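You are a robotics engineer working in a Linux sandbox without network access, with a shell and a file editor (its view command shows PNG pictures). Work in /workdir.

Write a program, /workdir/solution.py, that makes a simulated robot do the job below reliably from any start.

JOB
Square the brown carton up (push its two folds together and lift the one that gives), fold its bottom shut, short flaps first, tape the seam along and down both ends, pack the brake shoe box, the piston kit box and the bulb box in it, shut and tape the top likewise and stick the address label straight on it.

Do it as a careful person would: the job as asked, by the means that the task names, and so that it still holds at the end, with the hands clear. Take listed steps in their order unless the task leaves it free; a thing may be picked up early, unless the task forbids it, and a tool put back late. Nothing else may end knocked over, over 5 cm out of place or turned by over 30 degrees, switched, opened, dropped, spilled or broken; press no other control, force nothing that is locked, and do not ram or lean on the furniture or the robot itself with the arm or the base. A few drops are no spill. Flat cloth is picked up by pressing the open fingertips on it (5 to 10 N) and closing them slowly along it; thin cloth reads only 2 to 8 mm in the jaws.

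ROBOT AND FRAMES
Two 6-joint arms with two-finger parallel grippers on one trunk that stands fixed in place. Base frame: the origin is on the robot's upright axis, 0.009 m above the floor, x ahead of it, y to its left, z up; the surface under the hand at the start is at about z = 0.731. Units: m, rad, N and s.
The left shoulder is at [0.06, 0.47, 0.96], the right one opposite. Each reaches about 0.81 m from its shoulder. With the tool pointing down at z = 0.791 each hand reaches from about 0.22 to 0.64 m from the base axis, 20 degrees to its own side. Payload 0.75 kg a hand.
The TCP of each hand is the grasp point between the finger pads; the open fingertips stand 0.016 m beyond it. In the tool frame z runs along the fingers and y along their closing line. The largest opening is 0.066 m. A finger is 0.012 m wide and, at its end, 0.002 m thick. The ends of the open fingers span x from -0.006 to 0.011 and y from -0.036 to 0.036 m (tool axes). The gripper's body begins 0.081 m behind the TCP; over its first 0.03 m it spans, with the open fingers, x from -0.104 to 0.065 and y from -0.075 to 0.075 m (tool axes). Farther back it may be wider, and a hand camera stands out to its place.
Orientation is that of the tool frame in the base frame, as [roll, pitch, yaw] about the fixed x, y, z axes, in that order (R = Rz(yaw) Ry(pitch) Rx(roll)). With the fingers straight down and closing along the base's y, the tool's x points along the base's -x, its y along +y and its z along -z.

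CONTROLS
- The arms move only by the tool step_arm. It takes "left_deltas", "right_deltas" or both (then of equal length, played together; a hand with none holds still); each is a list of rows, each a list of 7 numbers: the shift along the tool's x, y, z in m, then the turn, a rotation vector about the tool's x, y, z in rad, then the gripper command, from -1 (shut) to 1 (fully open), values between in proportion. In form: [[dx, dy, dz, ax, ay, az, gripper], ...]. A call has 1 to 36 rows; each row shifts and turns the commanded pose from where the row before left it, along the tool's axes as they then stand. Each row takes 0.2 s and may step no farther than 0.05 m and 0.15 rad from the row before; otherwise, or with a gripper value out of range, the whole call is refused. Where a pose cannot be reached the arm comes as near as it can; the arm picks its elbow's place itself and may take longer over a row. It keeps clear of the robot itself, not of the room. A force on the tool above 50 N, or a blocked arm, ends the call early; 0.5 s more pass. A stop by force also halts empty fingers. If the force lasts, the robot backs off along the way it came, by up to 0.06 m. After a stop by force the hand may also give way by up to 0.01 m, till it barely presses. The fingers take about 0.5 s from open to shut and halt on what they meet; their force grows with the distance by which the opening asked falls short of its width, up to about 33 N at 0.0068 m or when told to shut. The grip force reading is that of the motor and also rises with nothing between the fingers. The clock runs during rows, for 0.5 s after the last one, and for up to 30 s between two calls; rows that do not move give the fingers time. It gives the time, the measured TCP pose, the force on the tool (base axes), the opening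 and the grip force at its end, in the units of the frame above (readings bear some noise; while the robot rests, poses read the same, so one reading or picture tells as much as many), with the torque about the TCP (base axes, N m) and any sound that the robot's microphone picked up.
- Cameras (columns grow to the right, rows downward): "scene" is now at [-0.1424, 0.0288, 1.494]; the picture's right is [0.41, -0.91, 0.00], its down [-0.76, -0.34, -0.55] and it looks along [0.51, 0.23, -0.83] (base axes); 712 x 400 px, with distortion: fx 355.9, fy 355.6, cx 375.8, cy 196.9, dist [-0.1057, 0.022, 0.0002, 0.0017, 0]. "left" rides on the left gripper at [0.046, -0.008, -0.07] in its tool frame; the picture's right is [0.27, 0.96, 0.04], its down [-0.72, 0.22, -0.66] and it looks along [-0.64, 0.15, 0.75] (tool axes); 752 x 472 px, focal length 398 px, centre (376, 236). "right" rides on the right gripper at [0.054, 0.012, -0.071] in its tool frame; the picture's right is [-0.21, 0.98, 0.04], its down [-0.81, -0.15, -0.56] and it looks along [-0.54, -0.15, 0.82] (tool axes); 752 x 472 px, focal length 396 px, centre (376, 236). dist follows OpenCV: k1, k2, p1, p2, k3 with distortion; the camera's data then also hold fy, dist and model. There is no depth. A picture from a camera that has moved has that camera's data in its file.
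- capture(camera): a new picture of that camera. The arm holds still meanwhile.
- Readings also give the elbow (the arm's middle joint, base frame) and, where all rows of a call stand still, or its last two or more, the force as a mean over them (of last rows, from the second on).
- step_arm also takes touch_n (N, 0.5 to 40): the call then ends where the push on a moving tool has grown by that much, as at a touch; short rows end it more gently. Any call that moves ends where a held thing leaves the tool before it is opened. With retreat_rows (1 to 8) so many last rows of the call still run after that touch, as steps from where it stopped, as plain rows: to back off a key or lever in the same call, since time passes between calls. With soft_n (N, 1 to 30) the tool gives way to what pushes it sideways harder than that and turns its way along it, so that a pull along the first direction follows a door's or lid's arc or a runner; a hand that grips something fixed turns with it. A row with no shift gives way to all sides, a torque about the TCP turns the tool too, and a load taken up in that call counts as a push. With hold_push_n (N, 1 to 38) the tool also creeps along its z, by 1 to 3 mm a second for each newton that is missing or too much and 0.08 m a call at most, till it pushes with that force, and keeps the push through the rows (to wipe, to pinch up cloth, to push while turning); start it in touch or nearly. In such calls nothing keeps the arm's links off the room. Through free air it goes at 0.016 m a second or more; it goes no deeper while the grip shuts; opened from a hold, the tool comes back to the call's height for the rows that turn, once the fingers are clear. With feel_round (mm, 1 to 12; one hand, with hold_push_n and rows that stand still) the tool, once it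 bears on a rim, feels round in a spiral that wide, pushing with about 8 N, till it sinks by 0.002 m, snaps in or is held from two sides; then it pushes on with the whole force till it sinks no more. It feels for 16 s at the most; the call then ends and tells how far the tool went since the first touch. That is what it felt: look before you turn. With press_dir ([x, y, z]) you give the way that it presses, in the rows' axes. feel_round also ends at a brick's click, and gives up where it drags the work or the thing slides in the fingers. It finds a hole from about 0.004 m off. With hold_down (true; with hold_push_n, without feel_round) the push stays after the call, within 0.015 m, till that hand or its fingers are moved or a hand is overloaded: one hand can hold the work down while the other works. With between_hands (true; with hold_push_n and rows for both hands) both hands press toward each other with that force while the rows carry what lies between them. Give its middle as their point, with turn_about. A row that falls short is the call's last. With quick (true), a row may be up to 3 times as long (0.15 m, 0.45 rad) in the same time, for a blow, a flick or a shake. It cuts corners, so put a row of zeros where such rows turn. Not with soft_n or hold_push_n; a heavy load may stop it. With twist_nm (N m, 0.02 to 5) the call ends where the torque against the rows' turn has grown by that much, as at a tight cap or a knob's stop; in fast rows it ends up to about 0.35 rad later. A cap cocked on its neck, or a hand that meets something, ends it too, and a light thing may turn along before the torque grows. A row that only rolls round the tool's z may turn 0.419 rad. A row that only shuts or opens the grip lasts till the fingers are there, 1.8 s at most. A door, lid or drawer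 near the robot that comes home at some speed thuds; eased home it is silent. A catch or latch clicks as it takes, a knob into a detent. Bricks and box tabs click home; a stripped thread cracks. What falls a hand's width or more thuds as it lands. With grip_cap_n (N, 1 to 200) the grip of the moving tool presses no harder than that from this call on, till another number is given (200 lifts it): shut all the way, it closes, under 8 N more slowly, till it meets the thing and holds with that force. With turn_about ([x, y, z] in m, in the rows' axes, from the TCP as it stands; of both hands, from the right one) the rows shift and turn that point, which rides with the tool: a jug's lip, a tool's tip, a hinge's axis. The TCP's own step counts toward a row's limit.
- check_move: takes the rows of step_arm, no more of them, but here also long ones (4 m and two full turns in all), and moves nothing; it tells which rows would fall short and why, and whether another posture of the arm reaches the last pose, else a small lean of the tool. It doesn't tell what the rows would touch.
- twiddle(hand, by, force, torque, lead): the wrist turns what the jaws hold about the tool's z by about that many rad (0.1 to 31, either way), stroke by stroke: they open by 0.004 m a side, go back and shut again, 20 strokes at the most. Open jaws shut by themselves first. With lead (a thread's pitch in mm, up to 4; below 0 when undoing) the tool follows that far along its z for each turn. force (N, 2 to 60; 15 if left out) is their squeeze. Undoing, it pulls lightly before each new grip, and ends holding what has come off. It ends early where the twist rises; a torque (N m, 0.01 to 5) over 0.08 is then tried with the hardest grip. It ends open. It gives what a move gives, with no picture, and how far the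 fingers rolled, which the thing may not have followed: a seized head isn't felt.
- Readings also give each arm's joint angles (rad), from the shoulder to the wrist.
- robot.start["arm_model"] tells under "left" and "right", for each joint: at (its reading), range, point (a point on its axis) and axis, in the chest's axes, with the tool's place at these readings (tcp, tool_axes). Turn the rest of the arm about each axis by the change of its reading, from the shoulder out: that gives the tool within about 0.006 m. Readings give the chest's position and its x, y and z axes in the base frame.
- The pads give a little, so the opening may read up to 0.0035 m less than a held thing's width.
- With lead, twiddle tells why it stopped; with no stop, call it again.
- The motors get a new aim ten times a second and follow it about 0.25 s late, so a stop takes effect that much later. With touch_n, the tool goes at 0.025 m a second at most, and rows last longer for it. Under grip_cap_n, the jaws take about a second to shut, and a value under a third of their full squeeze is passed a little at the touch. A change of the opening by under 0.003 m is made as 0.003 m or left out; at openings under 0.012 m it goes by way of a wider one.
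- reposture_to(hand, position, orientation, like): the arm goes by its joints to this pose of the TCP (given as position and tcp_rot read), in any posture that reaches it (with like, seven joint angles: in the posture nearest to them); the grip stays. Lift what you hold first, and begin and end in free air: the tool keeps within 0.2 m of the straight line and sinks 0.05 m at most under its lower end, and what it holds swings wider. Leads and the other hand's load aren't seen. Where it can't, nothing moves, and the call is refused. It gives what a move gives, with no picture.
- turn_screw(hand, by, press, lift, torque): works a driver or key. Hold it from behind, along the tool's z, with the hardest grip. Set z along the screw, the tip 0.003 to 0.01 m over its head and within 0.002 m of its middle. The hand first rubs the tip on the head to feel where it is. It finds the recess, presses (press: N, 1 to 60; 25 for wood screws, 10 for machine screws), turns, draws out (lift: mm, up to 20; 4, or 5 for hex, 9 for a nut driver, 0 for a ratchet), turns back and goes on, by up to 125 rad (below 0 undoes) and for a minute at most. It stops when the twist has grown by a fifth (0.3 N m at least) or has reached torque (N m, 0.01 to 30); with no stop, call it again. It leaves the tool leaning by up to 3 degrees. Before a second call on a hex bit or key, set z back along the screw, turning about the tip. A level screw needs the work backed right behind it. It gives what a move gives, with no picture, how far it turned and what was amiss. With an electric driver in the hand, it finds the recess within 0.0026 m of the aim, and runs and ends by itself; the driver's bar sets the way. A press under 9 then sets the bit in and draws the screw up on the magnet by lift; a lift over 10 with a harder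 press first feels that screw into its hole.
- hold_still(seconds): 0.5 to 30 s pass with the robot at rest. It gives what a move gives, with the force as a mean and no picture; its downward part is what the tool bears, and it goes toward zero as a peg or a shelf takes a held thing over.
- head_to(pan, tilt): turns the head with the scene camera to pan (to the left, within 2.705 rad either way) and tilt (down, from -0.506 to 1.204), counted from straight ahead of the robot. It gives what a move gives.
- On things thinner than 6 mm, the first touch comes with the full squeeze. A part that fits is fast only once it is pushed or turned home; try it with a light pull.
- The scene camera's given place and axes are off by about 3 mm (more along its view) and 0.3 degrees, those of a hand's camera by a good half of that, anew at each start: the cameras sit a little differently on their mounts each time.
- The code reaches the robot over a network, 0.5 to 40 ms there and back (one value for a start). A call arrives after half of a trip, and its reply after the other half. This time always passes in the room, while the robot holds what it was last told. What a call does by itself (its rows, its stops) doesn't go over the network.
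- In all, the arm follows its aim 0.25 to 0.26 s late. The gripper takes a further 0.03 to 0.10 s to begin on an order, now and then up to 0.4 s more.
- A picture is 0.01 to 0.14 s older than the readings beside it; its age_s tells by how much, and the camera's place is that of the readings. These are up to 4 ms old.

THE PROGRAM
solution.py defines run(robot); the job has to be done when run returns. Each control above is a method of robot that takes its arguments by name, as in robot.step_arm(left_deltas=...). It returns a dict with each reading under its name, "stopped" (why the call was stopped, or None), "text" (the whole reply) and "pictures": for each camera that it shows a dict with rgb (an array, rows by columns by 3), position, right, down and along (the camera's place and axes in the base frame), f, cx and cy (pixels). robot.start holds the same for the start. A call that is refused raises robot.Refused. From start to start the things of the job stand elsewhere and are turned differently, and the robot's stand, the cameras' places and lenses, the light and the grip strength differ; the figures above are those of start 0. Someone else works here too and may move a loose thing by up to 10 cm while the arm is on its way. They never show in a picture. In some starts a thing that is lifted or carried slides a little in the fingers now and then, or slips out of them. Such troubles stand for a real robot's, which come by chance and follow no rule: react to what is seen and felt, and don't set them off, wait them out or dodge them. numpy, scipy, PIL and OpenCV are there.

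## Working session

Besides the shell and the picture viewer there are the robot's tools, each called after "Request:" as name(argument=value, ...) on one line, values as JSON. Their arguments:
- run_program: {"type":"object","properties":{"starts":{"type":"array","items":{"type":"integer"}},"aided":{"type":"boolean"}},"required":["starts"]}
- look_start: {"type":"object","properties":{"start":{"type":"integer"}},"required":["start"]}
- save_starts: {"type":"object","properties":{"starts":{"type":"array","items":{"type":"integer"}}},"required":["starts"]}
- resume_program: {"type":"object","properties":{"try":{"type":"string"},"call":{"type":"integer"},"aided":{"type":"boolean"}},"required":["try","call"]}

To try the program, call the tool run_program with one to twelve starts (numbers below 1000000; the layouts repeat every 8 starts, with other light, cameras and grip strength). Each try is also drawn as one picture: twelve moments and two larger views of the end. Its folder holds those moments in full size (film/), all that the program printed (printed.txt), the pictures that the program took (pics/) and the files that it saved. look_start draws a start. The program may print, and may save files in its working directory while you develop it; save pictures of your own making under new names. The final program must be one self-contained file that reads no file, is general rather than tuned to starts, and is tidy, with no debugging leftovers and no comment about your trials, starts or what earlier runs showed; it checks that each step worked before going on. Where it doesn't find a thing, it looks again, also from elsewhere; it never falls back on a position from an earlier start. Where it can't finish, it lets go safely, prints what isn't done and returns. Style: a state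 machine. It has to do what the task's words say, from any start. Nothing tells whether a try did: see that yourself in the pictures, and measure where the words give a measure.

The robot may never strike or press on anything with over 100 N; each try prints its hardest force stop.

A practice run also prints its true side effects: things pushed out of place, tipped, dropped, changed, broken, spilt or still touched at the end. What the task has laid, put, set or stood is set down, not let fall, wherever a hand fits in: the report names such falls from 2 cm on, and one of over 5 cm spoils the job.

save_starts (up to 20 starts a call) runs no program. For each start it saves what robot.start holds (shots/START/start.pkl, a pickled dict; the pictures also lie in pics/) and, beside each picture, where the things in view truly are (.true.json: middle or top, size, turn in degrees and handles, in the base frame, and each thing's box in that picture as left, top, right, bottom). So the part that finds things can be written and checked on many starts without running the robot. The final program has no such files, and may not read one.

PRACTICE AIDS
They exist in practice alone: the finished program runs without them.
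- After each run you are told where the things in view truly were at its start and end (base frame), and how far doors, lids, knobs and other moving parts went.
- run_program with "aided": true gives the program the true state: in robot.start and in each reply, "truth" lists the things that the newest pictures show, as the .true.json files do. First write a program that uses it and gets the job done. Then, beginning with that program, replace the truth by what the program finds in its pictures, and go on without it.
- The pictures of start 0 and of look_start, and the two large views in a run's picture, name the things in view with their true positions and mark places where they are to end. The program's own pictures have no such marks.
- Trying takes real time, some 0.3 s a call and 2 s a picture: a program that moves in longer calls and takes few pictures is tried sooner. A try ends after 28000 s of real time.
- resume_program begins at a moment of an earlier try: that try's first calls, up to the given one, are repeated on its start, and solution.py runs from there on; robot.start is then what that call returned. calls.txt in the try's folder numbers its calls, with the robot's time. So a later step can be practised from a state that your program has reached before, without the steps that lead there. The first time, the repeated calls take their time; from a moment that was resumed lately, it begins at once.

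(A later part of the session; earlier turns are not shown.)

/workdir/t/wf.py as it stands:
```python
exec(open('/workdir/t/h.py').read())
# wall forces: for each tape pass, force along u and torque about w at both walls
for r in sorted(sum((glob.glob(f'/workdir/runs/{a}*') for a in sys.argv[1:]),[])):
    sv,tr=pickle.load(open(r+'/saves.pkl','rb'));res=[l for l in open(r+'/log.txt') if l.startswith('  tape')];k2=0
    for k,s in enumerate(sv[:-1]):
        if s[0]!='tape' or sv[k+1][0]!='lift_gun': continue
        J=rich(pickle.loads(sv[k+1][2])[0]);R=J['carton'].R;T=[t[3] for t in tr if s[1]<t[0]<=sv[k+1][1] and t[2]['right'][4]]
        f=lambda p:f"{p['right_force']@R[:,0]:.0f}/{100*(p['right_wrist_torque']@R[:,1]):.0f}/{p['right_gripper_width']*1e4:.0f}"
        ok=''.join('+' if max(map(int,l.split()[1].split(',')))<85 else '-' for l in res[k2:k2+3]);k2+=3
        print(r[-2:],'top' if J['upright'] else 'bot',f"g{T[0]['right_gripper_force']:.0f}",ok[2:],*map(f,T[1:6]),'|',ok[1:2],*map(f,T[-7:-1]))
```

Request:
run_program(starts=[51,52,56,57,58,59,60,61,62,63], aided=true)

```text
start 51: the program ran to its end; ended at 1345 s after 655 calls; force stops 0; side effects: none; picture: runs/132_start51/film.png
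truly, at the start (base frame, m): brown carton middle [0.428, 0.043, 0.735], turned -87.0 degrees; brake shoe box middle [0.302, 0.265, 0.755], turned -77.0 degrees; brown carton inside top [0.383, 0.041, 0.811], turned -87.0 degrees; piston kit box middle [0.388, 0.317, 0.757], turned -77.0 degrees; bulb box middle [0.465, 0.276, 0.753], turned -92.0 degrees; address label middle [0.573, 0.283, 0.808], turned -82.0 degrees; brown carton front bottom flap middle [0.339, 0.038, 0.735], turned to 0.0 degrees (shut 90.0, open 0.0); brown carton left bottom flap middle [0.341, 0.074, 0.741], turned to 0.0 degrees (shut 90.0, open 0.0); brown carton left wall middle [0.426, 0.078, 0.741], turned to 2.0 degrees (shut 90.0, open 0.0); brown carton back bottom flap middle [0.348, -0.111, 0.744], turned to 0.0 degrees (shut 90.0, open 0.0); brown carton back wall middle [0.436, -0.106, 0.744], turned to 178.0 degrees (shut 90.0, open 0.0); brown carton left top flap middle [0.511, 0.083, 0.741], turned to 0.0 degrees (shut 90.0, open 0.0); brown carton front top flap middle [0.516, 0.049, 0.735], turned to 0.0 degrees (shut 90.0, open 0.0); brown carton back top flap middle [0.525, -0.101, 0.744], turned to 0.0 degrees (shut 90.0, open 0.0); carton leaflet middle [0.701, -0.019, 0.866], turned -90.0 degrees; label feeder middle [0.598, 0.287, 0.77], turned -82.0 degrees
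truly, at the end (base frame, m): brown carton middle [0.477, -0.071, 0.785], turned -58.0 degrees; address label middle [0.409, -0.112, 0.838], turned -148.0 degrees; brown carton right top flap middle [0.451, -0.174, 0.832], turned to 90.0 degrees (shut 90.0, open 0.0); brown carton back top flap middle [0.379, -0.133, 0.836], turned to 90.3 degrees (shut 90.0, open 0.0); brown carton back wall middle [0.347, -0.153, 0.785], turned to 90.4 degrees (shut 90.0, open 0.0); brown carton right wall middle [0.471, -0.207, 0.785], turned to 89.6 degrees (shut 90.0, open 0.0); brown carton front top flap middle [0.445, -0.091, 0.836], turned to 90.3 degrees (shut 90.0, open 0.0); brown carton left top flap middle [0.373, -0.049, 0.832], turned to 90.0 degrees (shut 90.0, open 0.0); red tape gun middle [0.519, -0.35, 0.762], turned -8.0 degrees
truly, parts that move: brown carton front bottom flap turns from 90 (shut) to 0 (open) degrees: 0 at the start, 0 to 90.3 on the way, 90 at the end; brown carton left bottom flap turns from 90 (shut) to 0 (open) degrees: 0 at the start, 0 to 132 on the way, 89.9 at the end; brown carton left wall turns from 90 (shut) to 0 (open) degrees: 2 at the start, 2 to 135 on the way, 89.6 at the end; brown carton back bottom flap turns from 90 (shut) to 0 (open) degrees: 0 at the start, -0.7 to 90.3 on the way, 90 at the end; brown carton back wall turns from 90 (shut) to 0 (open) degrees: 178 at the start, 45 to 178 on the way, 90.4 at the end; brown carton left top flap turns from 90 (shut) to 0 (open) degrees: 0 at the start, 0 to 122.6 on the way, 90 at the end; brown carton front top flap turns from 90 (shut) to 0 (open) degrees: 0 at the start, -0.3 to 90.3 on the way, 90.3 at the end; brown carton back top flap turns from 90 (shut) to 0 (open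) degrees: 0 at the start, -1.3 to 90.3 on the way, 90.3 at the end
tape: stopped in row 3 (right hand): the arm was blocked; the commanded pose is now the measured one

start 52: the program ran to its end; ended at 1173 s after 590 calls; force stops 0; side effects: none; picture: runs/132_start52/film.png
truly, at the start (base frame, m): brown carton middle [0.413, -0.099, 0.747], turned -83.0 degrees; brake shoe box middle [0.404, 0.141, 0.767], turned -93.0 degrees; brown carton inside top [0.369, -0.105, 0.824], turned -83.0 degrees; piston kit box middle [0.57, 0.072, 0.769], turned 48.0 degrees; bulb box middle [0.506, 0.172, 0.765], turned 95.0 degrees; address label middle [0.685, 0.166, 0.82], turned -104.0 degrees; brown carton front bottom flap middle [0.325, -0.11, 0.747], turned to 0.0 degrees (shut 90.0, open 0.0); brown carton left bottom flap middle [0.324, -0.075, 0.754], turned to 0.0 degrees (shut 90.0, open 0.0); brown carton left wall middle [0.408, -0.064, 0.754], turned to 2.0 degrees (shut 90.0, open 0.0); brown carton back bottom flap middle [0.344, -0.259, 0.756], turned to 0.0 degrees (shut 90.0, open 0.0); brown carton back wall middle [0.432, -0.248, 0.756], turned to 178.0 degrees (shut 90.0, open 0.0); brown carton left top flap middle [0.493, -0.053, 0.754], turned to 0.0 degrees (shut 90.0, open 0.0); brown carton front top flap middle [0.501, -0.088, 0.747], turned to 0.0 degrees (shut 90.0, open 0.0); brown carton back top flap middle [0.52, -0.236, 0.756], turned to 0.0 degrees (shut 90.0, open 0.0); red tape gun middle [0.388, -0.441, 0.774], turned -45.0 degrees; carton leaflet middle [0.744, -0.19, 0.878], turned -105.0 degrees
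truly, at the end (base frame, m): address label middle [0.422, -0.124, 0.85], turned -148.0 degrees; brown carton right top flap middle [0.458, -0.18, 0.844], turned to 90.0 degrees (shut 90.0, open 0.0); brown carton back top flap middle [0.387, -0.137, 0.848], turned to 90.2 degrees (shut 90.0, open 0.0); red tape gun middle [0.385, -0.44, 0.774], turned -46.0 degrees; brown carton back wall middle [0.354, -0.157, 0.798], turned to 90.0 degrees (shut 90.0, open 0.0); brown carton right wall middle [0.478, -0.212, 0.798], turned to 90.0 degrees (shut 90.0, open 0.0); brown carton front top flap middle [0.453, -0.097, 0.848], turned to 90.3 degrees (shut 90.0, open 0.0); brown carton left top flap middle [0.381, -0.055, 0.844], turned to 90.0 degrees (shut 90.0, open 0.0)
truly, parts that move: brown carton front bottom flap turns from 90 (shut) to 0 (open) degrees: 0 at the start, 0 to 90.3 on the way, 90 at the end; brown carton left bottom flap turns from 90 (shut) to 0 (open) degrees: 0 at the start, 0 to 128.1 on the way, 89.8 at the end; brown carton left wall turns from 90 (shut) to 0 (open) degrees: 2 at the start, 2 to 135 on the way, 90 at the end; brown carton back bottom flap turns from 90 (shut) to 0 (open) degrees: 0 at the start, -1.2 to 90.3 on the way, 90 at the end; brown carton back wall turns from 90 (shut) to 0 (open) degrees: 178 at the start, 45 to 178 on the way, 90 at the end; brown carton left top flap turns from 90 (shut) to 0 (open) degrees: 0 at the start, 0 to 121.9 on the way, 90 at the end; brown carton front top flap turns from 90 (shut) to 0 (open) degrees: 0 at the start, -0.7 to 90.3 on the way, 90.3 at the end; brown carton back top flap turns from 90 (shut) to 0 (open) degrees: 0 at the start, -1.4 to 90.3 on the way, 90.2 at the end
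pick_box: the bulb box has moved

start 56: the program ran to its end; ended at 1540 s after 772 calls; force stops 0; side effects: none; picture: runs/132_start56/film.png
truly, at the start (base frame, m): brown carton middle [0.451, -0.078, 0.733], turned -102.0 degrees; brake shoe box middle [0.369, 0.165, 0.751], turned -101.0 degrees; brown carton inside top [0.407, -0.068, 0.81], turned -102.0 degrees; piston kit box middle [0.481, 0.194, 0.752], turned -119.0 degrees; bulb box middle [0.538, 0.12, 0.749], turned -104.0 degrees; address label middle [0.648, 0.125, 0.806], turned -102.0 degrees; brown carton back bottom flap middle [0.333, -0.205, 0.742], turned to 0.0 degrees (shut 90.0, open 0.0); brown carton front bottom flap middle [0.364, -0.059, 0.733], turned to 0.0 degrees (shut 90.0, open 0.0); brown carton left bottom flap middle [0.375, -0.025, 0.74], turned to 0.0 degrees (shut 90.0, open 0.0); brown carton back wall middle [0.42, -0.224, 0.742], turned to 178.0 degrees (shut 90.0, open 0.0); brown carton left wall middle [0.459, -0.043, 0.74], turned to 2.0 degrees (shut 90.0, open 0.0); brown carton back top flap middle [0.506, -0.243, 0.742], turned to 0.0 degrees (shut 90.0, open 0.0); brown carton front top flap middle [0.538, -0.096, 0.733], turned to 0.0 degrees (shut 90.0, open 0.0); brown carton left top flap middle [0.542, -0.061, 0.74], turned to 0.0 degrees (shut 90.0, open 0.0); red tape gun middle [0.403, -0.457, 0.76], turned -69.0 degrees; carton leaflet middle [0.722, -0.213, 0.864], turned -102.0 degrees
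truly, at the end (base frame, m): address label middle [0.428, -0.13, 0.836], turned -150.0 degrees; brown carton back top flap middle [0.396, -0.149, 0.834], turned to 90.3 degrees (shut 90.0, open 0.0); brown carton right top flap middle [0.466, -0.193, 0.83], turned to 90.0 degrees (shut 90.0, open 0.0); brown carton back wall middle [0.363, -0.167, 0.783], turned to 90.3 degrees (shut 90.0, open 0.0); red tape gun middle [0.399, -0.451, 0.76], turned -69.0 degrees; brown carton right wall middle [0.485, -0.226, 0.783], turned to 89.7 degrees (shut 90.0, open 0.0); brown carton front top flap middle [0.463, -0.11, 0.834], turned to 90.3 degrees (shut 90.0, open 0.0); brown carton left top flap middle [0.393, -0.065, 0.83], turned to 90.0 degrees (shut 90.0, open 0.0)
truly, parts that move: brown carton back bottom flap turns from 90 (shut) to 0 (open) degrees: 0 at the start, -1.1 to 90.3 on the way, 90 at the end; brown carton front bottom flap turns from 90 (shut) to 0 (open) degrees: 0 at the start, 0 to 90.3 on the way, 90 at the end; brown carton left bottom flap turns from 90 (shut) to 0 (open) degrees: 0 at the start, 0 to 128 on the way, 89.8 at the end; brown carton back wall turns from 90 (shut) to 0 (open) degrees: 178 at the start, 45 to 178 on the way, 90.3 at the end; brown carton left wall turns from 90 (shut) to 0 (open) degrees: 2 at the start, 2 to 135 on the way, 89.7 at the end; brown carton back top flap turns from 90 (shut) to 0 (open) degrees: 0 at the start, -1.5 to 90.3 on the way, 90.3 at the end; brown carton front top flap turns from 90 (shut) to 0 (open) degrees: 0 at the start, -1.5 to 90.3 on the way, 90.3 at the end; brown carton left top flap turns from 90 (shut) to 0 (open) degrees: 0 at the start, 0 to 121.7 on the way, 90 at the end
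check_tape: the tape does not run along the whole seam and down both ends
check_tape: the tape does not run along the whole seam and down both ends

start 57: the program ran to its end; ended at 1192 s after 575 calls; force stops 0; side effects: none; picture: runs/132_start57/film.png
truly, at the start (base frame, m): brake shoe box middle [0.297, 0.317, 0.769], turned -70.0 degrees; brown carton inside top [0.302, 0.033, 0.827], turned -64.0 degrees; piston kit box middle [0.38, 0.297, 0.77], turned -79.0 degrees; bulb box middle [0.448, 0.305, 0.767], turned -91.0 degrees; address label middle [0.546, 0.308, 0.824], turned -106.0 degrees; brown carton left bottom flap middle [0.25, 0.047, 0.757], turned to 0.0 degrees (shut 90.0, open 0.0); brown carton front bottom flap middle [0.262, 0.014, 0.75], turned to 0.0 degrees (shut 90.0, open 0.0); brown carton left wall middle [0.326, 0.084, 0.757], turned to 2.0 degrees (shut 90.0, open 0.0); brown carton back bottom flap middle [0.328, -0.121, 0.759], turned to 0.0 degrees (shut 90.0, open 0.0); brown carton back wall middle [0.408, -0.082, 0.759], turned to 178.0 degrees (shut 90.0, open 0.0); brown carton left top flap middle [0.403, 0.122, 0.757], turned to 0.0 degrees (shut 90.0, open 0.0); brown carton front top flap middle [0.422, 0.092, 0.75], turned to 0.0 degrees (shut 90.0, open 0.0); brown carton back top flap middle [0.488, -0.042, 0.759], turned to 0.0 degrees (shut 90.0, open 0.0); label feeder middle [0.571, 0.301, 0.786], turned -106.0 degrees; carton leaflet middle [0.689, -0.02, 0.881], turned -89.0 degrees; red tape gun middle [0.474, -0.348, 0.777], turned 41.0 degrees
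truly, at the end (base frame, m): brown carton middle [0.483, -0.046, 0.801], turned -55.0 degrees; address label middle [0.421, -0.094, 0.853], turned -145.0 degrees; brown carton right top flap middle [0.462, -0.151, 0.848], turned to 90.0 degrees (shut 90.0, open 0.0); brown carton back top flap middle [0.389, -0.112, 0.851], turned to 90.3 degrees (shut 90.0, open 0.0); red tape gun middle [0.473, -0.356, 0.777], turned 41.0 degrees; brown carton back wall middle [0.357, -0.134, 0.801], turned to 90.2 degrees (shut 90.0, open 0.0); brown carton right wall middle [0.484, -0.182, 0.801], turned to 89.8 degrees (shut 90.0, open 0.0); brown carton front top flap middle [0.452, -0.068, 0.851], turned to 90.3 degrees (shut 90.0, open 0.0); label feeder middle [0.571, 0.301, 0.786], turned -106.0 degrees; brown carton left top flap middle [0.378, -0.03, 0.848], turned to 90.0 degrees (shut 90.0, open 0.0)
truly, parts that move: brown carton left bottom flap turns from 90 (shut) to 0 (open) degrees: 0 at the start, -0.1 to 127.9 on the way, 89.8 at the end; brown carton front bottom flap turns from 90 (shut) to 0 (open) degrees: 0 at the start, 0 to 90.3 on the way, 90 at the end; brown carton left wall turns from 90 (shut) to 0 (open) degrees: 2 at the start, 2 to 135 on the way, 89.8 at the end; brown carton back bottom flap turns from 90 (shut) to 0 (open) degrees: 0 at the start, 0 to 90.3 on the way, 90 at the end; brown carton back wall turns from 90 (shut) to 0 (open) degrees: 178 at the start, 45 to 178 on the way, 90.2 at the end; brown carton left top flap turns from 90 (shut) to 0 (open) degrees: 0 at the start, 0 to 122.1 on the way, 90 at the end; brown carton front top flap turns from 90 (shut) to 0 (open) degrees: 0 at the start, -0.7 to 90.3 on the way, 90.3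 at the end; brown carton back top flap turns from 90 (shut) to 0 (open) degrees: 0 at the start, -2.2 to 90.3 on the way, 90.3 at the end

start 58: the program ran to its end; ended at 1187 s after 595 calls; force stops 0; side effects: none; picture: runs/132_start58/film.png
truly, at the start (base frame, m): brown carton middle [0.442, -0.044, 0.735], turned -92.0 degrees; brake shoe box middle [0.481, 0.22, 0.755], turned -77.0 degrees; brown carton inside top [0.398, -0.042, 0.812], turned -92.0 degrees; piston kit box middle [0.571, 0.183, 0.756], turned -102.0 degrees; bulb box middle [0.65, 0.227, 0.753], turned -93.0 degrees; address label middle [0.742, 0.218, 0.809], turned -97.0 degrees; brown carton back bottom flap middle [0.347, -0.19, 0.744], turned to 0.0 degrees (shut 90.0, open 0.0); brown carton front bottom flap middle [0.353, -0.04, 0.735], turned to 0.0 degrees (shut 90.0, open 0.0); brown carton left bottom flap middle [0.359, -0.005, 0.742], turned to 0.0 degrees (shut 90.0, open 0.0); brown carton back wall middle [0.436, -0.194, 0.744], turned to 178.0 degrees (shut 90.0, open 0.0); brown carton left wall middle [0.444, -0.009, 0.742], turned to 2.0 degrees (shut 90.0, open 0.0); brown carton back top flap middle [0.524, -0.198, 0.744], turned to 0.0 degrees (shut 90.0, open 0.0); brown carton front top flap middle [0.531, -0.048, 0.735], turned to 0.0 degrees (shut 90.0, open 0.0); brown carton left top flap middle [0.528, -0.013, 0.742], turned to 0.0 degrees (shut 90.0, open 0.0); red tape gun middle [0.534, -0.427, 0.762], turned -30.0 degrees
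truly, at the end (base frame, m): address label middle [0.423, -0.118, 0.838], turned -147.0 degrees; brown carton back top flap middle [0.392, -0.138, 0.836], turned to 90.3 degrees (shut 90.0, open 0.0); brown carton right top flap middle [0.461, -0.178, 0.833], turned to 90.0 degrees (shut 90.0, open 0.0); brown carton back wall middle [0.359, -0.159, 0.786], turned to 92.1 degrees (shut 90.0, open 0.0); brown carton right wall middle [0.483, -0.21, 0.786], turned to 87.9 degrees (shut 90.0, open 0.0); brown carton front top flap middle [0.454, -0.092, 0.836], turned to 90.3 degrees (shut 90.0, open 0.0); brown carton left top flap middle [0.385, -0.052, 0.833], turned to 90.0 degrees (shut 90.0, open 0.0); red tape gun middle [0.528, -0.424, 0.762], turned -30.0 degrees
truly, parts that move: brown carton back bottom flap turns from 90 (shut) to 0 (open) degrees: 0 at the start, 0 to 90.3 on the way, 90 at the end; brown carton front bottom flap turns from 90 (shut) to 0 (open) degrees: 0 at the start, 0 to 90.3 on the way, 90 at the end; brown carton left bottom flap turns from 90 (shut) to 0 (open) degrees: 0 at the start, 0 to 128.2 on the way, 89.9 at the end; brown carton back wall turns from 90 (shut) to 0 (open) degrees: 178 at the start, 45 to 178 on the way, 92.1 at the end; brown carton left wall turns from 90 (shut) to 0 (open) degrees: 2 at the start, 2 to 135 on the way, 87.9 at the end; brown carton back top flap turns from 90 (shut) to 0 (open) degrees: 0 at the start, -2.9 to 90.3 on the way, 90.3 at the end; brown carton front top flap turns from 90 (shut) to 0 (open) degrees: 0 at the start, -1.2 to 90.3 on the way, 90.3 at the end; brown carton left top flap turns from 90 (shut) to 0 (open) degrees: 0 at the start, 0 to 121.5 on the way, 90 at the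 end
pick_box: stopped in row 8 (left hand): the held thing left the tool; the commanded pose is now the measured one

start 59: the program ran to its end; ended at 1185 s after 585 calls; force stops 0; side effects: none; picture: runs/132_start59/film.png
truly, at the start (base frame, m): brown carton middle [0.428, 0.043, 0.735], turned -87.0 degrees; brake shoe box middle [0.302, 0.265, 0.755], turned -77.0 degrees; brown carton inside top [0.383, 0.041, 0.811], turned -87.0 degrees; piston kit box middle [0.388, 0.317, 0.757], turned -77.0 degrees; bulb box middle [0.465, 0.276, 0.753], turned -92.0 degrees; address label middle [0.573, 0.283, 0.808], turned -82.0 degrees; brown carton front bottom flap middle [0.339, 0.038, 0.735], turned to 0.0 degrees (shut 90.0, open 0.0); brown carton left bottom flap middle [0.341, 0.074, 0.741], turned to 0.0 degrees (shut 90.0, open 0.0); brown carton back bottom flap middle [0.348, -0.111, 0.744], turned to 0.0 degrees (shut 90.0, open 0.0); brown carton left wall middle [0.426, 0.078, 0.741], turned to 2.0 degrees (shut 90.0, open 0.0); brown carton back wall middle [0.436, -0.106, 0.744], turned to 178.0 degrees (shut 90.0, open 0.0); label feeder middle [0.598, 0.287, 0.77], turned -82.0 degrees; brown carton left top flap middle [0.511, 0.083, 0.741], turned to 0.0 degrees (shut 90.0, open 0.0); brown carton front top flap middle [0.516, 0.049, 0.735], turned to 0.0 degrees (shut 90.0, open 0.0); brown carton back top flap middle [0.525, -0.101, 0.744], turned to 0.0 degrees (shut 90.0, open 0.0); carton leaflet middle [0.701, -0.019, 0.866], turned -90.0 degrees
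truly, at the end (base frame, m): address label middle [0.408, -0.105, 0.838], turned -146.0 degrees; brown carton back top flap middle [0.378, -0.127, 0.836], turned to 90.3 degrees (shut 90.0, open 0.0); brown carton right top flap middle [0.451, -0.167, 0.832], turned to 90.0 degrees (shut 90.0, open 0.0); brown carton back wall middle [0.347, -0.149, 0.785], turned to 90.3 degrees (shut 90.0, open 0.0); brown carton right wall middle [0.473, -0.198, 0.785], turned to 89.7 degrees (shut 90.0, open 0.0); brown carton front top flap middle [0.442, -0.084, 0.836], turned to 90.3 degrees (shut 90.0, open 0.0); red tape gun middle [0.508, -0.349, 0.762], turned -6.0 degrees; brown carton left top flap middle [0.369, -0.044, 0.832], turned to 90.0 degrees (shut 90.0, open 0.0)
truly, parts that move: brown carton front bottom flap turns from 90 (shut) to 0 (open) degrees: 0 at the start, 0 to 90.3 on the way, 90 at the end; brown carton left bottom flap turns from 90 (shut) to 0 (open) degrees: 0 at the start, 0 to 130.2 on the way, 89.9 at the end; brown carton back bottom flap turns from 90 (shut) to 0 (open) degrees: 0 at the start, -1.5 to 90.3 on the way, 90 at the end; brown carton left wall turns from 90 (shut) to 0 (open) degrees: 2 at the start, 2 to 135 on the way, 89.7 at the end; brown carton back wall turns from 90 (shut) to 0 (open) degrees: 178 at the start, 45 to 178 on the way, 90.3 at the end; brown carton left top flap turns from 90 (shut) to 0 (open) degrees: 0 at the start, 0 to 122.2 on the way, 90 at the end; brown carton front top flap turns from 90 (shut) to 0 (open) degrees: 0 at the start, -0.9 to 90.3 on the way, 90.3 at the end; brown carton back top flap turns from 90 (shut) to 0 (open) degrees: 0 at the start, -2.2 to 90.3 on the way, 90.3 at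 the end
pick_box: the brake shoe box has moved

start 60: the program ran to its end; ended at 1159 s after 567 calls; force stops 0; side effects: none; picture: runs/132_start60/film.png
truly, at the start (base frame, m): brown carton middle [0.413, -0.099, 0.747], turned -83.0 degrees; brake shoe box middle [0.404, 0.141, 0.767], turned -93.0 degrees; brown carton inside top [0.369, -0.105, 0.824], turned -83.0 degrees; piston kit box middle [0.57, 0.072, 0.769], turned 48.0 degrees; bulb box middle [0.506, 0.171, 0.765], turned 95.0 degrees; address label middle [0.685, 0.166, 0.82], turned -104.0 degrees; brown carton left bottom flap middle [0.324, -0.075, 0.754], turned to 0.0 degrees (shut 90.0, open 0.0); brown carton front bottom flap middle [0.325, -0.11, 0.747], turned to 0.0 degrees (shut 90.0, open 0.0); brown carton left wall middle [0.408, -0.064, 0.754], turned to 2.0 degrees (shut 90.0, open 0.0); brown carton back bottom flap middle [0.344, -0.259, 0.756], turned to 0.0 degrees (shut 90.0, open 0.0); brown carton back wall middle [0.432, -0.248, 0.756], turned to 178.0 degrees (shut 90.0, open 0.0); brown carton left top flap middle [0.493, -0.054, 0.754], turned to 0.0 degrees (shut 90.0, open 0.0); brown carton front top flap middle [0.501, -0.088, 0.747], turned to 0.0 degrees (shut 90.0, open 0.0); brown carton back top flap middle [0.52, -0.237, 0.756], turned to 0.0 degrees (shut 90.0, open 0.0); red tape gun middle [0.387, -0.441, 0.774], turned -45.0 degrees; carton leaflet middle [0.744, -0.191, 0.878], turned -105.0 degrees
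truly, at the end (base frame, m): address label middle [0.42, -0.117, 0.85], turned -147.0 degrees; brown carton back top flap middle [0.39, -0.138, 0.848], turned to 90.3 degrees (shut 90.0, open 0.0); brown carton right top flap middle [0.462, -0.179, 0.844], turned to 90.0 degrees (shut 90.0, open 0.0); red tape gun middle [0.385, -0.44, 0.774], turned -46.0 degrees; brown carton back wall middle [0.358, -0.159, 0.798], turned to 90.5 degrees (shut 90.0, open 0.0); brown carton right wall middle [0.483, -0.211, 0.798], turned to 89.5 degrees (shut 90.0, open 0.0); brown carton front top flap middle [0.454, -0.095, 0.848], turned to 90.3 degrees (shut 90.0, open 0.0); brown carton left top flap middle [0.382, -0.055, 0.844], turned to 90.0 degrees (shut 90.0, open 0.0)
truly, parts that move: brown carton left bottom flap turns from 90 (shut) to 0 (open) degrees: 0 at the start, 0 to 128.6 on the way, 89.8 at the end; brown carton front bottom flap turns from 90 (shut) to 0 (open) degrees: 0 at the start, 0 to 90.3 on the way, 90 at the end; brown carton left wall turns from 90 (shut) to 0 (open) degrees: 2 at the start, 2 to 135 on the way, 89.5 at the end; brown carton back bottom flap turns from 90 (shut) to 0 (open) degrees: 0 at the start, -1.5 to 90.3 on the way, 90 at the end; brown carton back wall turns from 90 (shut) to 0 (open) degrees: 178 at the start, 45 to 178 on the way, 90.5 at the end; brown carton left top flap turns from 90 (shut) to 0 (open) degrees: 0 at the start, 0 to 122.2 on the way, 90 at the end; brown carton front top flap turns from 90 (shut) to 0 (open) degrees: 0 at the start, -1.4 to 90.3 on the way, 90.3 at the end; brown carton back top flap turns from 90 (shut) to 0 (open) degrees: 0 at the start, -2.8 to 90.3 on the way, 90.3 at the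 end

start 61: the program ran to its end; ended at 1180 s after 574 calls; force stops 0; side effects: none; picture: runs/132_start61/film.png
truly, at the start (base frame, m): brown carton middle [0.446, -0.056, 0.748], turned -101.0 degrees; brake shoe box middle [0.664, 0.099, 0.766], turned 97.0 degrees; brown carton inside top [0.402, -0.047, 0.825], turned -101.0 degrees; piston kit box middle [0.432, 0.14, 0.768], turned 97.0 degrees; bulb box middle [0.569, 0.195, 0.764], turned -89.0 degrees; address label middle [0.741, 0.218, 0.822], turned -128.0 degrees; brown carton front bottom flap middle [0.359, -0.038, 0.748], turned to 0.0 degrees (shut 90.0, open 0.0); brown carton left bottom flap middle [0.369, -0.005, 0.755], turned to 0.0 degrees (shut 90.0, open 0.0); brown carton back bottom flap middle [0.329, -0.185, 0.757], turned to 0.0 degrees (shut 90.0, open 0.0); brown carton left wall middle [0.453, -0.021, 0.755], turned to 2.0 degrees (shut 90.0, open 0.0); brown carton back wall middle [0.416, -0.203, 0.757], turned to 178.0 degrees (shut 90.0, open 0.0); brown carton left top flap middle [0.536, -0.038, 0.755], turned to 0.0 degrees (shut 90.0, open 0.0); brown carton front top flap middle [0.533, -0.073, 0.748], turned to 0.0 degrees (shut 90.0, open 0.0); brown carton back top flap middle [0.503, -0.22, 0.757], turned to 0.0 degrees (shut 90.0, open 0.0)
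truly, at the end (base frame, m): address label middle [0.422, -0.106, 0.851], turned -143.0 degrees; brown carton back top flap middle [0.391, -0.13, 0.849], turned to 90.2 degrees (shut 90.0, open 0.0); brown carton right top flap middle [0.465, -0.166, 0.846], turned to 90.0 degrees (shut 90.0, open 0.0); brown carton back wall middle [0.36, -0.153, 0.799], turned to 90.6 degrees (shut 90.0, open 0.0); brown carton right wall middle [0.487, -0.197, 0.799], turned to 89.4 degrees (shut 90.0, open 0.0); red tape gun middle [0.48, -0.438, 0.776], turned 28.0 degrees; brown carton front top flap middle [0.452, -0.083, 0.849], turned to 90.3 degrees (shut 90.0, open 0.0); brown carton left top flap middle [0.378, -0.047, 0.846], turned to 90.0 degrees (shut 90.0, open 0.0)
truly, parts that move: brown carton front bottom flap turns from 90 (shut) to 0 (open) degrees: 0 at the start, -0.1 to 90.3 on the way, 90 at the end; brown carton left bottom flap turns from 90 (shut) to 0 (open) degrees: 0 at the start, 0 to 130.2 on the way, 89.8 at the end; brown carton back bottom flap turns from 90 (shut) to 0 (open) degrees: 0 at the start, 0 to 90.3 on the way, 90 at the end; brown carton left wall turns from 90 (shut) to 0 (open) degrees: 2 at the start, 2 to 135 on the way, 89.4 at the end; brown carton back wall turns from 90 (shut) to 0 (open) degrees: 178 at the start, 45 to 178 on the way, 90.6 at the end; brown carton left top flap turns from 90 (shut) to 0 (open) degrees: 0 at the start, 0 to 121.7 on the way, 90 at the end; brown carton front top flap turns from 90 (shut) to 0 (open) degrees: 0 at the start, -0.9 to 90.3 on the way, 90.3 at the end; brown carton back top flap turns from 90 (shut) to 0 (open) degrees: 0 at the start, -2.5 to 90.3 on the way, 90.2 at the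 end

start 62: the program ran to its end; ended at 1168 s after 567 calls; force stops 0; side effects: none; picture: runs/132_start62/film.png
truly, at the start (base frame, m): brake shoe box middle [0.476, 0.147, 0.758], turned 62.0 degrees; brown carton inside top [0.408, -0.094, 0.814], turned -105.0 degrees; piston kit box middle [0.391, 0.169, 0.759], turned 65.0 degrees; bulb box middle [0.555, 0.093, 0.756], turned -115.0 degrees; address label middle [0.657, 0.089, 0.81], turned -105.0 degrees; brown carton back wall middle [0.413, -0.25, 0.746], turned to 178.0 degrees (shut 90.0, open 0.0); brown carton back bottom flap middle [0.327, -0.227, 0.746], turned to 0.0 degrees (shut 90.0, open 0.0); brown carton back top flap middle [0.499, -0.272, 0.746], turned to 0.0 degrees (shut 90.0, open 0.0); brown carton front bottom flap middle [0.365, -0.082, 0.737], turned to 0.0 degrees (shut 90.0, open 0.0); brown carton left wall middle [0.46, -0.071, 0.744], turned to 2.0 degrees (shut 90.0, open 0.0); brown carton left bottom flap middle [0.378, -0.049, 0.744], turned to 0.0 degrees (shut 90.0, open 0.0); brown carton front top flap middle [0.537, -0.127, 0.737], turned to 0.0 degrees (shut 90.0, open 0.0); brown carton left top flap middle [0.542, -0.092, 0.744], turned to 0.0 degrees (shut 90.0, open 0.0); red tape gun middle [0.411, -0.478, 0.764], turned -29.0 degrees; carton leaflet middle [0.716, -0.252, 0.868], turned -105.0 degrees
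truly, at the end (base frame, m): address label middle [0.408, -0.119, 0.84], turned -150.0 degrees; brown carton right top flap middle [0.447, -0.185, 0.834], turned to 90.0 degrees (shut 90.0, open 0.0); brown carton back top flap middle [0.377, -0.14, 0.838], turned to 90.3 degrees (shut 90.0, open 0.0); brown carton back wall middle [0.344, -0.159, 0.788], turned to 90.5 degrees (shut 90.0, open 0.0); brown carton right wall middle [0.466, -0.218, 0.788], turned to 89.5 degrees (shut 90.0, open 0.0); red tape gun middle [0.399, -0.474, 0.764], turned -30.0 degrees; brown carton front top flap middle [0.444, -0.101, 0.838], turned to 90.3 degrees (shut 90.0, open 0.0); brown carton left top flap middle [0.374, -0.057, 0.834], turned to 90.0 degrees (shut 90.0, open 0.0)
truly, parts that move: brown carton back wall turns from 90 (shut) to 0 (open) degrees: 178 at the start, 45 to 178 on the way, 90.5 at the end; brown carton back bottom flap turns from 90 (shut) to 0 (open) degrees: 0 at the start, 0 to 90.3 on the way, 90 at the end; brown carton back top flap turns from 90 (shut) to 0 (open) degrees: 0 at the start, -2.6 to 90.3 on the way, 90.3 at the end; brown carton front bottom flap turns from 90 (shut) to 0 (open) degrees: 0 at the start, 0 to 90.3 on the way, 90 at the end; brown carton left wall turns from 90 (shut) to 0 (open) degrees: 2 at the start, 2 to 135 on the way, 89.5 at the end; brown carton left bottom flap turns from 90 (shut) to 0 (open) degrees: 0 at the start, 0 to 127.7 on the way, 89.8 at the end; brown carton front top flap turns from 90 (shut) to 0 (open) degrees: 0 at the start, -0.9 to 90.3 on the way, 90.3 at the end; brown carton left top flap turns from 90 (shut) to 0 (open) degrees: 0 at the start, 0 to 121.7 on the way, 90 at the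 end

start 63: the program ran to its end; ended at 1349 s after 663 calls; force stops 0; side effects: none; picture: runs/132_start63/film.png
truly, at the start (base frame, m): brake shoe box middle [0.383, 0.111, 0.753], turned -89.0 degrees; brown carton inside top [0.406, -0.091, 0.812], turned -104.0 degrees; piston kit box middle [0.535, 0.115, 0.755], turned 61.0 degrees; bulb box middle [0.459, 0.134, 0.751], turned 67.0 degrees; address label middle [0.654, 0.095, 0.808], turned -104.0 degrees; brown carton back bottom flap middle [0.327, -0.225, 0.744], turned to 0.0 degrees (shut 90.0, open 0.0); brown carton back wall middle [0.413, -0.247, 0.744], turned to 178.0 degrees (shut 90.0, open 0.0); brown carton front bottom flap middle [0.363, -0.08, 0.735], turned to 0.0 degrees (shut 90.0, open 0.0); brown carton left bottom flap middle [0.376, -0.047, 0.742], turned to 0.0 degrees (shut 90.0, open 0.0); brown carton left wall middle [0.458, -0.067, 0.742], turned to 2.0 degrees (shut 90.0, open 0.0); brown carton back top flap middle [0.499, -0.269, 0.744], turned to 0.0 degrees (shut 90.0, open 0.0); brown carton front top flap middle [0.536, -0.123, 0.735], turned to 0.0 degrees (shut 90.0, open 0.0); brown carton left top flap middle [0.54, -0.088, 0.742], turned to 0.0 degrees (shut 90.0, open 0.0); carton leaflet middle [0.716, -0.246, 0.866], turned -104.0 degrees; red tape gun middle [0.411, -0.495, 0.762], turned -112.0 degrees; label feeder middle [0.679, 0.088, 0.771], turned -104.0 degrees
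truly, at the end (base frame, m): address label middle [0.42, -0.114, 0.838], turned -149.0 degrees; brown carton right top flap middle [0.46, -0.176, 0.832], turned to 89.9 degrees (shut 90.0, open 0.0); brown carton back top flap middle [0.39, -0.134, 0.836], turned to 90.2 degrees (shut 90.0, open 0.0); brown carton back wall middle [0.357, -0.153, 0.785], turned to 90.7 degrees (shut 90.0, open 0.0); brown carton right wall middle [0.48, -0.209, 0.785], turned to 89.3 degrees (shut 90.0, open 0.0); brown carton front top flap middle [0.455, -0.092, 0.836], turned to 90.3 degrees (shut 90.0, open 0.0); red tape gun middle [0.414, -0.524, 0.762], turned -119.0 degrees; brown carton left top flap middle [0.385, -0.05, 0.832], turned to 89.9 degrees (shut 90.0, open 0.0)
truly, parts that move: brown carton back bottom flap turns from 90 (shut) to 0 (open) degrees: 0 at the start, 0 to 90.3 on the way, 90 at the end; brown carton back wall turns from 90 (shut) to 0 (open) degrees: 178 at the start, 45 to 178 on the way, 90.7 at the end; brown carton front bottom flap turns from 90 (shut) to 0 (open) degrees: 0 at the start, 0 to 90.3 on the way, 90 at the end; brown carton left bottom flap turns from 90 (shut) to 0 (open) degrees: 0 at the start, 0 to 128.3 on the way, 89.8 at the end; brown carton left wall turns from 90 (shut) to 0 (open) degrees: 2 at the start, 2 to 135 on the way, 89.3 at the end; brown carton back top flap turns from 90 (shut) to 0 (open) degrees: 0 at the start, -2.4 to 90.3 on the way, 90.2 at the end; brown carton front top flap turns from 90 (shut) to 0 (open) degrees: 0 at the start, -0.4 to 90.3 on the way, 90.3 at the end; brown carton left top flap turns from 90 (shut) to 0 (open) degrees: 0 at the start, 0 to 120.1 on the way, 89.9 at the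 end
square: the fingers have slipped off a fold
tape: the roller has caught on the carton
```

```bash
cd /workdir && export OPENBLAS_NUM_THREADS=1; ./LS 132; python3 t/wf.py 132
```

```text
132_start51: == 47 done call 655 t=1344
206:  STOP 487 stopped in row 3 (right hand): the arm was blocked; the commanded pose is now the measured one
207:  [110] TROUBLE stopped in row 3 (right hand): the arm was blocked; the commanded pose is now the measured one | rip
132_start52: == 46 done call 590 t=1173
124:  [73] TROUBLE the bulb box has moved |
132_start56: == 59 done call 772 t=1540
207:  note 485 ["right hand out of reach, approached as far as the arm can: row 11 (row 11: the arm would meet the robot's body; short by 0.004 m and 0.017 rad)"]
208:  note 487 ["right hand out of reach, approached as far as the arm can: row 1 (row 1: the arm would meet the robot's body; short by 0.01 m and 0.017 rad)"]
209:  note 489 ["right hand out of reach, approached as far as the arm can: row 1 (row 1: the arm would meet the robot's body; short by 0.017 m and 0.035 rad)"]
210:  note 491 ["right hand out of reach, approached as far as the arm can: row 1 (row 1: the arm would meet the robot's body; short by 0.015 m and 0.017 rad)"]
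220:  [113] TROUBLE the tape does not run along the whole seam and down both ends |
248:  note 590 ["right hand out of reach, approached as far as the arm can: row 12 (row 12: the arm would meet the robot's body; short by 0.011 m and 0.035 rad)"]
249:  note 592 ["right hand out of reach, approached as far as the arm can: row 1 (row 1: the arm would meet the robot's body; short by 0.024 m and 0.07 rad)"]
250:  note 594 ["right hand out of reach, approached as far as the arm can: row 1 (row 1: the arm would meet the robot's body; short by 0.008 m and 0.017 rad)"]
260:  [130] TROUBLE the tape does not run along the whole seam and down both ends |
288:  note 694 ["right hand out of reach, approached as far as the arm can: row 11 (row 11: the arm would meet the robot's body; short by 0.009 m and 0.035 rad)"]
132_start57: == 43 done call 575 t=1192
132_start58: == 46 done call 595 t=1187
154:  STOP 353 stopped in row 8 (left hand): the held thing left the tool; the commanded pose is now the measured one
155:  [85] TROUBLE stopped in row 8 (left hand): the held thing left the tool; the commanded pose is now the measured one |
132_start59: == 44 done call 585 t=1185
107:  [66] TROUBLE the brake shoe box has moved |
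132_start60: == 43 done call 567 t=1159
132_start61: == 43 done call 574 t=1179
132_start62: == 43 done call 567 t=1168
132_start63: == 52 done call 663 t=1349
13:  [23] TROUBLE the fingers have slipped off a fold |
217:  [108] TROUBLE the roller has caught on the carton r(507,-201,1059) lag(-5,7,0) F(4,-4,-12) w17 |
51 bot g21 + -4/-37/189 9/-21/189 9/-36/189 8/-42/189 9/-51/189 | + 10/37/186 11/38/186 -13/48/189 -17/60/191 -5/55/191 -9/58/193
51 top g21 + -4/-28/189 7/-43/191 7/-65/193 -0/-76/205 9/-111/223 | + 9/37/186 11/47/186 -12/48/186 -13/61/193 -4/62/205 -11/62/209
52 bot g21 + -3/-36/187 9/-25/187 12/-35/187 9/-48/189 10/-50/189 | + 8/36/187 9/38/187 -11/36/187 -15/52/191 -5/55/191 -6/55/191
52 top g21 + -4/-23/187 8/-44/189 6/-61/193 1/-84/203 7/-112/222 | + 8/35/186 9/45/186 -9/33/186 -12/59/191 -13/66/195 -5/58/203
56 bot g29 + -3/-38/196 7/-29/196 12/-33/196 10/-38/196 9/-42/196 | + 11/41/194 13/36/194 -14/38/194 -19/50/194 -9/46/194 -8/51/194
56 top g29 + -5/-17/194 7/-38/194 9/-48/194 1/-86/194 3/-83/194 | - 10/38/194 13/40/194 -5/39/194 -2/38/194 -4/43/194 -3/35/194
56 top g29 + -4/-19/196 8/-44/196 9/-54/196 1/-88/196 3/-77/196 | - 10/43/196 12/38/196 11/40/196 -5/34/196 -13/31/196 -15/48/196
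56 top g29 + -4/-17/196 8/-40/196 10/-60/196 2/-94/196 2/-87/196 | + 11/40/196 13/36/196 -14/35/196 -17/55/196 -7/55/196 -15/67/196
57 bot g33 + -4/-36/189 8/-21/189 11/-30/189 11/-40/189 11/-43/189 | + 10/32/189 11/45/185 -14/50/185 -17/53/185 -7/55/185 -7/56/185
57 top g33 + -6/-22/198 8/-34/198 10/-60/198 1/-87/198 -1/-64/198 | + 10/35/198 11/37/198 -11/36/198 -17/63/198 -14/60/198 -15/76/198
58 bot g32 + -4/-35/194 10/-15/194 12/-27/194 12/-48/194 10/-44/194 | + 9/37/194 10/41/194 -14/49/194 -17/56/194 -5/47/194 -8/52/194
58 top g33 + -3/-31/198 7/-44/198 10/-59/198 0/-86/198 1/-83/198 | + 11/35/198 12/43/198 -11/50/198 -16/63/198 -9/75/198 -7/82/198
59 bot g22 + -2/-34/190 9/-20/190 10/-32/190 9/-42/190 11/-42/190 | + 8/33/189 9/40/189 -13/47/190 -17/61/191 -8/49/191 -8/58/191
59 top g22 + -3/-25/188 8/-56/188 9/-71/189 0/-78/191 1/-74/192 | + 8/42/186 9/39/186 -12/35/186 -15/64/188 -6/70/191 -9/80/197
60 bot g33 + -3/-39/186 11/-24/186 9/-50/186 10/-52/186 10/-57/186 | + 8/36/186 9/43/186 -15/62/186 -7/45/186 -3/48/186 -6/44/186
60 top g33 + -4/-35/194 8/-47/194 9/-70/194 0/-87/194 1/-84/194 | + 8/39/194 10/38/194 -9/38/194 -14/56/194 -13/68/194 -13/86/194
61 bot g30 + -4/-37/195 9/-26/195 10/-33/195 10/-44/195 11/-43/195 | + 9/43/195 9/39/195 -12/37/195 -15/48/195 -6/51/195 -7/45/195
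61 top g30 + -6/-24/191 7/-41/191 10/-68/191 -0/-97/191 1/-73/191 | + 9/39/191 10/44/191 -13/42/191 -15/69/191 -15/72/191 -10/79/191
62 bot g33 + -2/-41/194 8/-21/194 10/-34/194 9/-41/194 9/-39/194 | + 10/37/194 12/42/194 -17/38/194 -17/61/194 -8/47/194 -7/47/194
62 top g33 + -3/-29/198 7/-33/198 10/-62/198 1/-69/198 1/-62/198 | + 8/46/198 12/13/198 -10/35/198 -15/52/198 -7/60/198 -7/70/194
63 bot g34 + -2/-32/187 7/-22/187 11/-40/187 10/-51/187 9/-55/187 | + 9/40/185 10/37/185 -13/42/185 -16/51/185 -6/50/187 -8/55/187
63 top g33 + -4/-15/182 8/-51/185 8/-72/185 1/-95/185 2/-74/185 | + 8/43/182 10/43/182 -12/55/185 -16/76/187 -16/78/187 -15/85/190
```

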